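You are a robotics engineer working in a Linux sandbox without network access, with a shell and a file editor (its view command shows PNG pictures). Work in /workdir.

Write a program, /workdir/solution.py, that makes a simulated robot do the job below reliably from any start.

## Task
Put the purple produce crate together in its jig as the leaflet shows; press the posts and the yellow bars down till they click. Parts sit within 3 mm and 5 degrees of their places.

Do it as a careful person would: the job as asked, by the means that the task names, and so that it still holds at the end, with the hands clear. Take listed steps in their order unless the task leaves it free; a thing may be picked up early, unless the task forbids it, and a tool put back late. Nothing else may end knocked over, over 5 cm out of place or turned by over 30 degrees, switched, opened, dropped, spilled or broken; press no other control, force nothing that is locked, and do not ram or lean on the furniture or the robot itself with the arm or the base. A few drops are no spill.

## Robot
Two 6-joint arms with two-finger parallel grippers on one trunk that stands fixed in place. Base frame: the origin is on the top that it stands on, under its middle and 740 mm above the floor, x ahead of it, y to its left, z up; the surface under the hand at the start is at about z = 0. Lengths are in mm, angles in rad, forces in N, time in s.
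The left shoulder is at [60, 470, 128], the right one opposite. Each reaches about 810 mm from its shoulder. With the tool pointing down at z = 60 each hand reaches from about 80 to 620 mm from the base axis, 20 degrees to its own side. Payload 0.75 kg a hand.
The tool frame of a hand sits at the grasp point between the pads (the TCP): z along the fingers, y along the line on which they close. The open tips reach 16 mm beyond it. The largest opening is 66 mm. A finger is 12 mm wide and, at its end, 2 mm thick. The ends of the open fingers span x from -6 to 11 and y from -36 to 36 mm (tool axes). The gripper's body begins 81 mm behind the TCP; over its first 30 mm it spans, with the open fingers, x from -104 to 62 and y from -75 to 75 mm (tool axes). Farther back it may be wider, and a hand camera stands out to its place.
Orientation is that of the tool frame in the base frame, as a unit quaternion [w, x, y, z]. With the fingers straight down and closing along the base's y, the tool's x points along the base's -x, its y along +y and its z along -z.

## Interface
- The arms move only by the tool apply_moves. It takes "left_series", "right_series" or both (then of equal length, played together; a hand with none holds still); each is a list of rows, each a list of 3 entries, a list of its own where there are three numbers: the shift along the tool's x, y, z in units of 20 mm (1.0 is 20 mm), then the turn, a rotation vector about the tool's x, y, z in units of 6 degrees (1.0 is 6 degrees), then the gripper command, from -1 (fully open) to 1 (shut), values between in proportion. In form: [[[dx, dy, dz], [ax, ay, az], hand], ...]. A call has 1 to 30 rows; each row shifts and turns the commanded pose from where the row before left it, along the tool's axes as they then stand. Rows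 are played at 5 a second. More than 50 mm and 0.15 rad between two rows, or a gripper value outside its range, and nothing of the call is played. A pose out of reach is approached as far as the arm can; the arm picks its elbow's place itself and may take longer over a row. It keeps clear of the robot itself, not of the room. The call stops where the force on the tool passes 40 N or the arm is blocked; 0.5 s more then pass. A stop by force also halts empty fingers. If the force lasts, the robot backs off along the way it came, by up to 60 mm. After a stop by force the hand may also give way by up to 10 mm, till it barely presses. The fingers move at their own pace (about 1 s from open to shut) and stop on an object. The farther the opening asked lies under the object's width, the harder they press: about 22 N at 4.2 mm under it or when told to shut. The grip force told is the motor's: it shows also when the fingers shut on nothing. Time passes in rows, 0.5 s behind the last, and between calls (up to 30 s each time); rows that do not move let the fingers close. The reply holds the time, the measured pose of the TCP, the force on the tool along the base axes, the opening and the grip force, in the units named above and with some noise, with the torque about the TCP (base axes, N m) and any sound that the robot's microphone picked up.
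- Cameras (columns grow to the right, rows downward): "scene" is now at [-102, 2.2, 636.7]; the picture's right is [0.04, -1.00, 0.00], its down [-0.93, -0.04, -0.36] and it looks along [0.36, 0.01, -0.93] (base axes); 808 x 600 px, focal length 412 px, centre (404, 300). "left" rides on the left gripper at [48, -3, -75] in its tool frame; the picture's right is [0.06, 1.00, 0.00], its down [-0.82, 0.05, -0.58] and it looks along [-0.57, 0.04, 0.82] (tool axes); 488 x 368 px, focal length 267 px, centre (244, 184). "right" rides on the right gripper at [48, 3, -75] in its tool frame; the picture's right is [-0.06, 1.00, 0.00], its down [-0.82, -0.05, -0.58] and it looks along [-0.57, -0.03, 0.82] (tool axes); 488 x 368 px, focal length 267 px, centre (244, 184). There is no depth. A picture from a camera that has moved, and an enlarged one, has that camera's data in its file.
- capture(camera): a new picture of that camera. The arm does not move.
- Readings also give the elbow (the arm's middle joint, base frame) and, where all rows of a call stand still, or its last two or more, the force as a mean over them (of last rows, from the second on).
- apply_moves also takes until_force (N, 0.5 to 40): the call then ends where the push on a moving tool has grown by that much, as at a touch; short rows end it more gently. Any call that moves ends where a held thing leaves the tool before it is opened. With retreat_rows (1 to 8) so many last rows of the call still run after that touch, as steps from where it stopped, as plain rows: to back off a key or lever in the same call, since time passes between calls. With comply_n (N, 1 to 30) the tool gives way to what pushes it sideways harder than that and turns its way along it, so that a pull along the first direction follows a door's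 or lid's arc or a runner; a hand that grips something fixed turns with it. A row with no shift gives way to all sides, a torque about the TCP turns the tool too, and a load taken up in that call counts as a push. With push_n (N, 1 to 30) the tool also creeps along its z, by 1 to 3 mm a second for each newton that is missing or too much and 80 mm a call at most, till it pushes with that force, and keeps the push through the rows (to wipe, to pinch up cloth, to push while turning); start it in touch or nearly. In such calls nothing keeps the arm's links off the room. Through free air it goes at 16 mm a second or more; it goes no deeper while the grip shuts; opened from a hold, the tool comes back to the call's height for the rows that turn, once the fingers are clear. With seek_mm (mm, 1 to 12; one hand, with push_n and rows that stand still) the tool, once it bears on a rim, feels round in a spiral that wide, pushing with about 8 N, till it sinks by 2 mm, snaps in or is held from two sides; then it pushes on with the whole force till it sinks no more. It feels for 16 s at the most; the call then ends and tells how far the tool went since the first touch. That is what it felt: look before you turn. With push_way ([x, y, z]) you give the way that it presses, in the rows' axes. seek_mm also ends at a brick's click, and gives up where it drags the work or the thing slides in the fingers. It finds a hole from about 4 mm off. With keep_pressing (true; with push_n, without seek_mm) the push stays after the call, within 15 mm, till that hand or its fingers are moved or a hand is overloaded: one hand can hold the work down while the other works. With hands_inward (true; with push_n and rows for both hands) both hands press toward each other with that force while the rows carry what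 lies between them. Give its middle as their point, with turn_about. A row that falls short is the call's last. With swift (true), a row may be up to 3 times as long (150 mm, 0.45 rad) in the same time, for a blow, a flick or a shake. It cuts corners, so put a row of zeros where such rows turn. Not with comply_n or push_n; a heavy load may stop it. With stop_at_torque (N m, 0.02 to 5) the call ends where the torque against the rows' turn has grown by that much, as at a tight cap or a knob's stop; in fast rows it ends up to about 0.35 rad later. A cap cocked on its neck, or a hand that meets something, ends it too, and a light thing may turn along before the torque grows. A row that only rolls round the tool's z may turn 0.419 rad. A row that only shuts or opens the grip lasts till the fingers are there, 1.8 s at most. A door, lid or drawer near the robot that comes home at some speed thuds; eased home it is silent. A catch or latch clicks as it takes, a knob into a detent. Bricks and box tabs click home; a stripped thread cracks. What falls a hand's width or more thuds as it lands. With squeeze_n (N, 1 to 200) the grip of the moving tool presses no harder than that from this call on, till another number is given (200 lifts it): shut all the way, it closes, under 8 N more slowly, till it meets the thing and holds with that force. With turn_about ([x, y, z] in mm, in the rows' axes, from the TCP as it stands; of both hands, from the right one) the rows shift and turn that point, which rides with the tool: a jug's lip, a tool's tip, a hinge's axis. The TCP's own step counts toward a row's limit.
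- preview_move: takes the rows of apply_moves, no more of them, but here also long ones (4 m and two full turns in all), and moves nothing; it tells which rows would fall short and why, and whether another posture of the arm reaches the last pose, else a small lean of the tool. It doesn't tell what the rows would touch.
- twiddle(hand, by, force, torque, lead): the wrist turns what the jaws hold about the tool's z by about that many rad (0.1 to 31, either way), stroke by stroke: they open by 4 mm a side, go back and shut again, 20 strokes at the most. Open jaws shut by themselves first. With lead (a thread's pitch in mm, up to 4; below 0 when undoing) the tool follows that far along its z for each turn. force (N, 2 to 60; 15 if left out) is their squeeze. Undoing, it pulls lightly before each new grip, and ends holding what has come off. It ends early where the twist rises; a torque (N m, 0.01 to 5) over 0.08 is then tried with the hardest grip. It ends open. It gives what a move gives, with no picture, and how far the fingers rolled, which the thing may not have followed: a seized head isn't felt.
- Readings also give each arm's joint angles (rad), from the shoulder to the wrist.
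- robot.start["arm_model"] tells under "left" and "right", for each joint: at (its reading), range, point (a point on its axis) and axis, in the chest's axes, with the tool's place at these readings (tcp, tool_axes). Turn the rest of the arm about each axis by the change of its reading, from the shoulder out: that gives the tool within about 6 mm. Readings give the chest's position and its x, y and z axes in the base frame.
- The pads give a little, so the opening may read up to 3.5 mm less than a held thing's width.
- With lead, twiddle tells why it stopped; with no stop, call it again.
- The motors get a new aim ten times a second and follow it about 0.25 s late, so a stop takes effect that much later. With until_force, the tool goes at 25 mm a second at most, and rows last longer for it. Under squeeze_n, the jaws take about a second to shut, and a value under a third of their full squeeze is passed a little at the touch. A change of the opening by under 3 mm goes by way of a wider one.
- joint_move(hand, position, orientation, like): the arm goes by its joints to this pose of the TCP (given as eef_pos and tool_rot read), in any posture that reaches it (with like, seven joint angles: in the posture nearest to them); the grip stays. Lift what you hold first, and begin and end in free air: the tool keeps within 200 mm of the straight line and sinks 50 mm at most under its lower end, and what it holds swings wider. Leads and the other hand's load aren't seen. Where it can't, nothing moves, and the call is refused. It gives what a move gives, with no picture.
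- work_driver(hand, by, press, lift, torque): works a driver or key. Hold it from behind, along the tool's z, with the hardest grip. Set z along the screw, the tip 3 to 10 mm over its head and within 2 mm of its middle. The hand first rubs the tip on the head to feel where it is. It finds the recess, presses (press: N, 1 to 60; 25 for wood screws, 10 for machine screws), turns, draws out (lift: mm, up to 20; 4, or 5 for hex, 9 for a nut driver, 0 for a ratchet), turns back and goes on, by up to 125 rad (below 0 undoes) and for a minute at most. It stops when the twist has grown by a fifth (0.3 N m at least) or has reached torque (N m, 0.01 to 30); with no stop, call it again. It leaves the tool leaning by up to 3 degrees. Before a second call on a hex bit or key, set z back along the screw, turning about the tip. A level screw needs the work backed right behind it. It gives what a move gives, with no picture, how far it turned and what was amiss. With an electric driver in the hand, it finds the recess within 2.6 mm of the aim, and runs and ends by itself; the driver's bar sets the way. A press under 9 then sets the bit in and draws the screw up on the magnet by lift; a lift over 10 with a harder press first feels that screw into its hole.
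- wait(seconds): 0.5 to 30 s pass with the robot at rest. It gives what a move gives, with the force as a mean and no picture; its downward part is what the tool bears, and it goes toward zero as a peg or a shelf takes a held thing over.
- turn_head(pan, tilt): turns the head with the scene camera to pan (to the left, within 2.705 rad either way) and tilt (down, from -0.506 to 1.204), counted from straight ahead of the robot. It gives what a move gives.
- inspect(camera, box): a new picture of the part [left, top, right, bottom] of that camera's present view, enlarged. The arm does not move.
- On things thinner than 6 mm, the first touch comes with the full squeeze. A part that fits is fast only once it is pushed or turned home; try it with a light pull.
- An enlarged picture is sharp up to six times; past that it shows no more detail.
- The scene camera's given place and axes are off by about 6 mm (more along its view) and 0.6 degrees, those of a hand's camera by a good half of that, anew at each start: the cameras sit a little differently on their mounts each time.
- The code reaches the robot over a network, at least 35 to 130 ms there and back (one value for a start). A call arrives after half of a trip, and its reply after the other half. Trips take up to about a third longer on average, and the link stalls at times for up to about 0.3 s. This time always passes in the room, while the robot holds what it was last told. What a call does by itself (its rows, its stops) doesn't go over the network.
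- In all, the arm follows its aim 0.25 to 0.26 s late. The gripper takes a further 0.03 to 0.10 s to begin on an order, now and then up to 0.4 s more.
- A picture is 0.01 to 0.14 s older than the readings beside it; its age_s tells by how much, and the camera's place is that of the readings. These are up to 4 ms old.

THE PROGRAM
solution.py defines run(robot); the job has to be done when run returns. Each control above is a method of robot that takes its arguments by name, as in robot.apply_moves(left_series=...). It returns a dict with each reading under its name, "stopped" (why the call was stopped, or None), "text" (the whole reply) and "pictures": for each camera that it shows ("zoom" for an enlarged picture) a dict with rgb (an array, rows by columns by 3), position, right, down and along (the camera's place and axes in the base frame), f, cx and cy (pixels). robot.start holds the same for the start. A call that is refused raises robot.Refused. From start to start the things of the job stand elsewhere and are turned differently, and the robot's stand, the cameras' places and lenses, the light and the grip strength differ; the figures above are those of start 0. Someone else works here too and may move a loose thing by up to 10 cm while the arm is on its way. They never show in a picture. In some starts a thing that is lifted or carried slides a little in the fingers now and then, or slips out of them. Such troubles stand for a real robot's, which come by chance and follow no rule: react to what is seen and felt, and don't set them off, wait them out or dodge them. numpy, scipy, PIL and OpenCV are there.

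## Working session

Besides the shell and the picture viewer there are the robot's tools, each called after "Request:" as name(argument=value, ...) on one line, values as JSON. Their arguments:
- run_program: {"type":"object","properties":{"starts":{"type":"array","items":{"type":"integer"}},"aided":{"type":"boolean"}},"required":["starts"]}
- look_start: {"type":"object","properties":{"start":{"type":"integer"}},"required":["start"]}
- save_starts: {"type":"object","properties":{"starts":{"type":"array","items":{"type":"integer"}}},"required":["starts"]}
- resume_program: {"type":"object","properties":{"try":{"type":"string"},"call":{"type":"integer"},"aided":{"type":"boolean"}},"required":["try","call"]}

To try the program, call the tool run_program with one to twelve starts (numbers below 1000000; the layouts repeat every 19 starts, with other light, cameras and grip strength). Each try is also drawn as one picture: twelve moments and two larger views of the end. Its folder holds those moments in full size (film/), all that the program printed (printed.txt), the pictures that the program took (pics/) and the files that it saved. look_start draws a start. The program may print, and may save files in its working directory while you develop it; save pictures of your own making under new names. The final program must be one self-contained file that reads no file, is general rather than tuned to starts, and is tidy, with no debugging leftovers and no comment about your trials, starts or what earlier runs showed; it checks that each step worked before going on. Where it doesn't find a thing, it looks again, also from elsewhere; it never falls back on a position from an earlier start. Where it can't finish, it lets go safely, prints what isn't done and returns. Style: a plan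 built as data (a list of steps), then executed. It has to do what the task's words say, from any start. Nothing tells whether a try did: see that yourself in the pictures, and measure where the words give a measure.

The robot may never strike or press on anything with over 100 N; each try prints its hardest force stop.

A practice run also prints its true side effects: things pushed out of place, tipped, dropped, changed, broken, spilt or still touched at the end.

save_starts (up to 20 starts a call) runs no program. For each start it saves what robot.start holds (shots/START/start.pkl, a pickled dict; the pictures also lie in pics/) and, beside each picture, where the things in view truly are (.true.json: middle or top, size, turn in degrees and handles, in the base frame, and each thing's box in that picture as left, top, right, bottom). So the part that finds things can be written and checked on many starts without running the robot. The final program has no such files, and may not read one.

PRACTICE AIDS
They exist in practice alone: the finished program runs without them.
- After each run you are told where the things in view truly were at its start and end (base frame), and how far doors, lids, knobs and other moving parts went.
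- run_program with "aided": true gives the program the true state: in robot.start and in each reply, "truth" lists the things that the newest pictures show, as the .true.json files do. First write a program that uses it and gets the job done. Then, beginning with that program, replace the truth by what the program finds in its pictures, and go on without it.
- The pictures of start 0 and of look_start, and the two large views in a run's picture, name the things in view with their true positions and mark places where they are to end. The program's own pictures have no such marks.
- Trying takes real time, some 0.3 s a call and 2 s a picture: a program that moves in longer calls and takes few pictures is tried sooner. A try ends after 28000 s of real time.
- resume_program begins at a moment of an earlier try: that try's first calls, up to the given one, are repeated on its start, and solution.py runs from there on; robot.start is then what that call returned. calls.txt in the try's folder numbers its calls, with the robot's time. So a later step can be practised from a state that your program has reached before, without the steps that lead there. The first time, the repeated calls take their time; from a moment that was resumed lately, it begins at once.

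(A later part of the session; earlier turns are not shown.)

View /workdir/tmp/a.png

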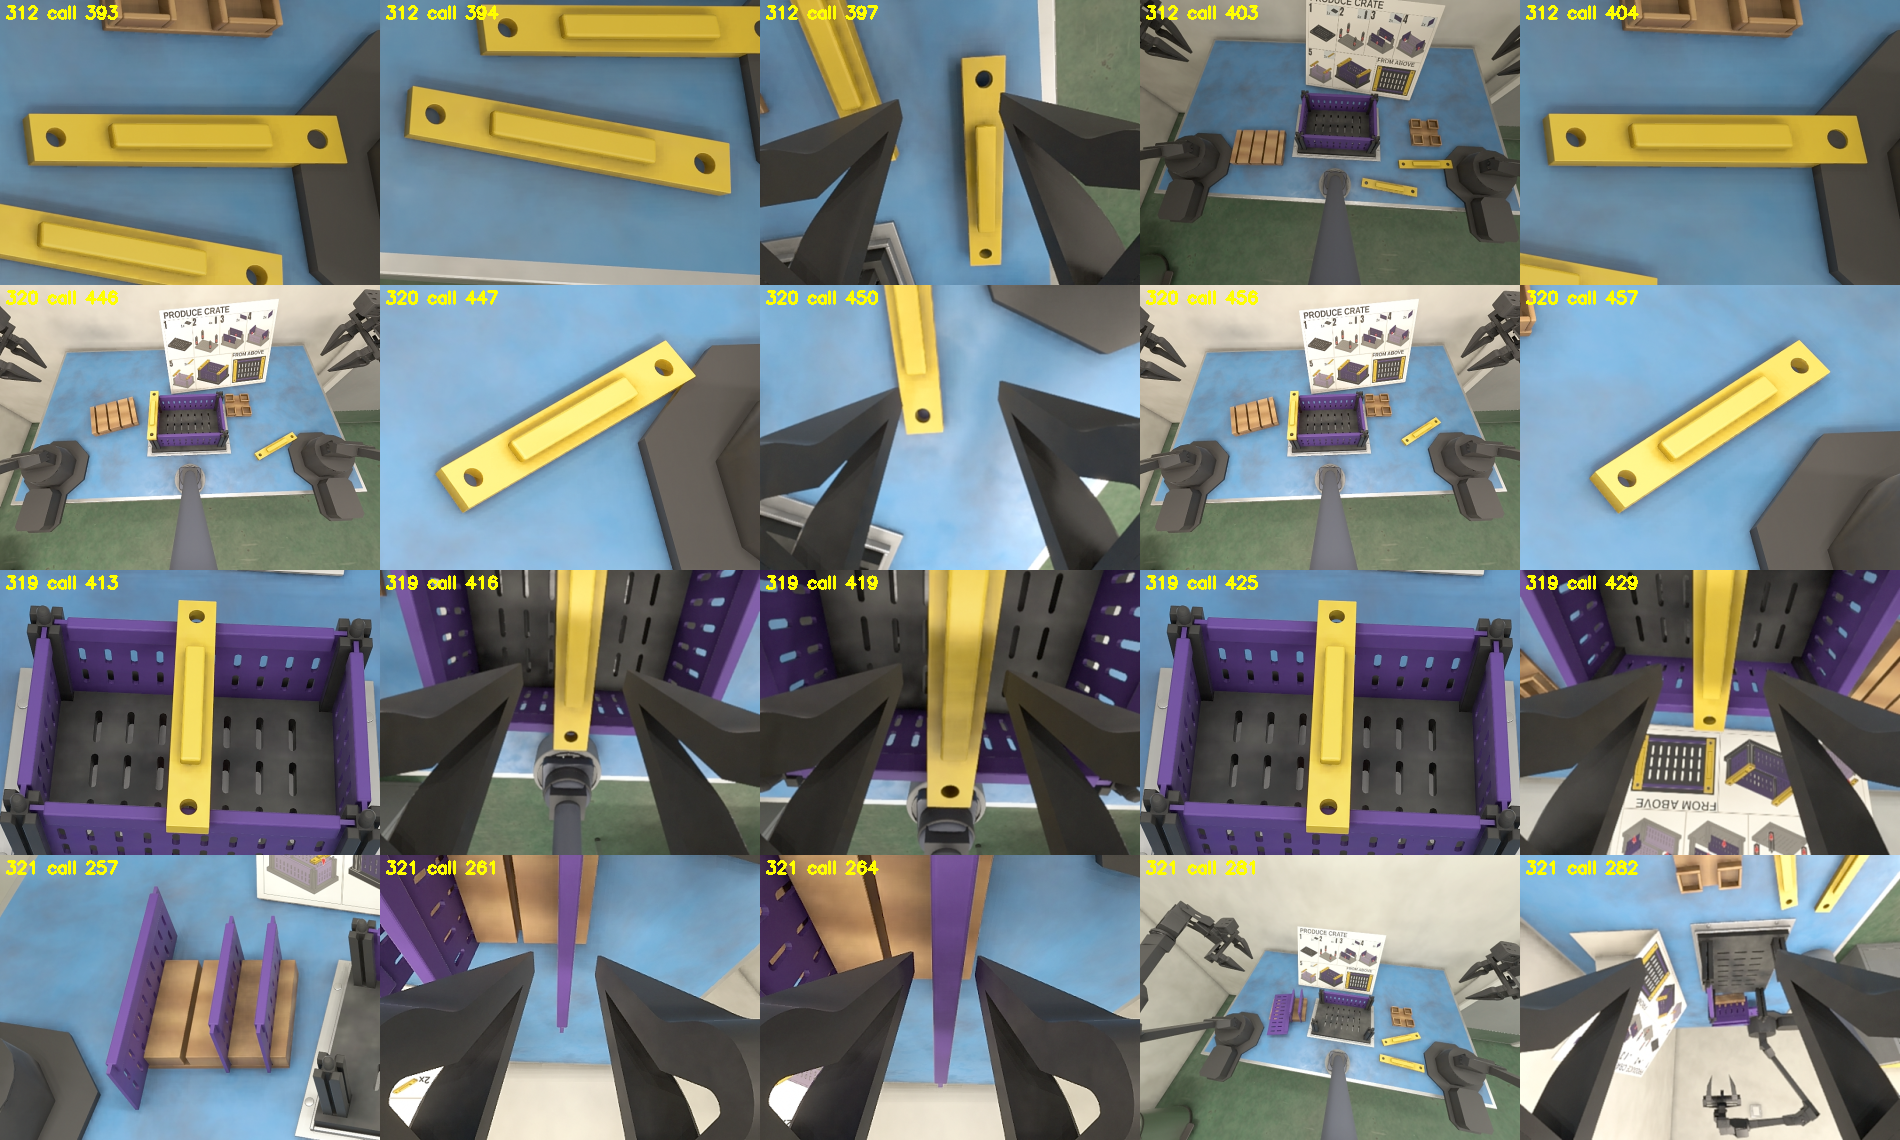

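```bash
cd /workdir && cmp solution.py runs/042_start322/solution.py && cmp solution.py runs/041_start304/solution.py && echo "same file as tested"; grep -n -E '^import|^from|open\(|truth|pickle' solution.py; cp solution.py tmp/final_solution.py; tail -48 solution.py
```

```text
same file as tested
7:from collections import namedtuple
8:from functools import cache, lru_cache
9:from itertools import product
11:import cv2
12:import numpy as np
13:from scipy.spatial.transform import Rotation
# The leaflet's steps; a part's place is given on the crate's floor, which comes lying in its jig.
PLAN = [
    Step("find the floor, the parts and the hands", Fitter.prepare),
    Step("press in the far left post", Fitter.fit_part, ("post", shift(SOCKET_X, SOCKET_Y, -SOCKET_DEPTH))),
    Step("press in the near left post", Fitter.fit_part, ("post", shift(-SOCKET_X, SOCKET_Y, -SOCKET_DEPTH))),
    Step("press in the far right post", Fitter.fit_part, ("post", shift(SOCKET_X, -SOCKET_Y, -SOCKET_DEPTH))),
    Step("press in the near right post", Fitter.fit_part, ("post", shift(-SOCKET_X, -SOCKET_Y, -SOCKET_DEPTH))),
    Step("slide in the far long wall", Fitter.fit_part, ("long wall", shift(SOCKET_X) @ LENGTHWISE)),
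    Step("slide in the near long wall", Fitter.fit_part, ("long wall", shift(-SOCKET_X) @ LENGTHWISE)),
    Step("slide in the left short wall", Fitter.fit_part, ("short wall", shift(0, SOCKET_Y))),
    Step("slide in the right short wall", Fitter.fit_part, ("short wall", shift(0, -SOCKET_Y))),
    Step("press on the left bar", Fitter.fit_part, ("bar", shift(0, SOCKET_Y, WALL_HEIGHT))),
    Step("press on the right bar", Fitter.fit_part, ("bar", shift(0, -SOCKET_Y, WALL_HEIGHT))),
    Step("check the whole crate", Fitter.check_crate),
]
ATTEMPTS = 8

RECOVER = Step("draw the hands back", Fitter.recover)
GIVE_UP = Step("put down what is held", Fitter.give_up)


def works(fitter, step):
    """Does a step once, and tells whether it worked."""
    try:
        step.action(fitter, *step.arguments)
    except Exception as trouble:
        print(f"Setback on trying to {step.label}: {trouble}")
        return False
    return True


def carry_out(fitter, step):
    """Does a step, drawing back and trying again after any trouble."""
    for _ in range(ATTEMPTS):
        if works(fitter, step):
            return True
        works(fitter, RECOVER) or works(fitter, RECOVER)
    return False


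def run(robot):
    fitter = Fitter(robot)
    for index, step in enumerate(PLAN):
        if not carry_out(fitter, step):
            carry_out(fitter, GIVE_UP)
            print("Not done: " + "; ".join(left.label for left in PLAN[index:]) + ".")
            return
    print("The crate is together.")
```

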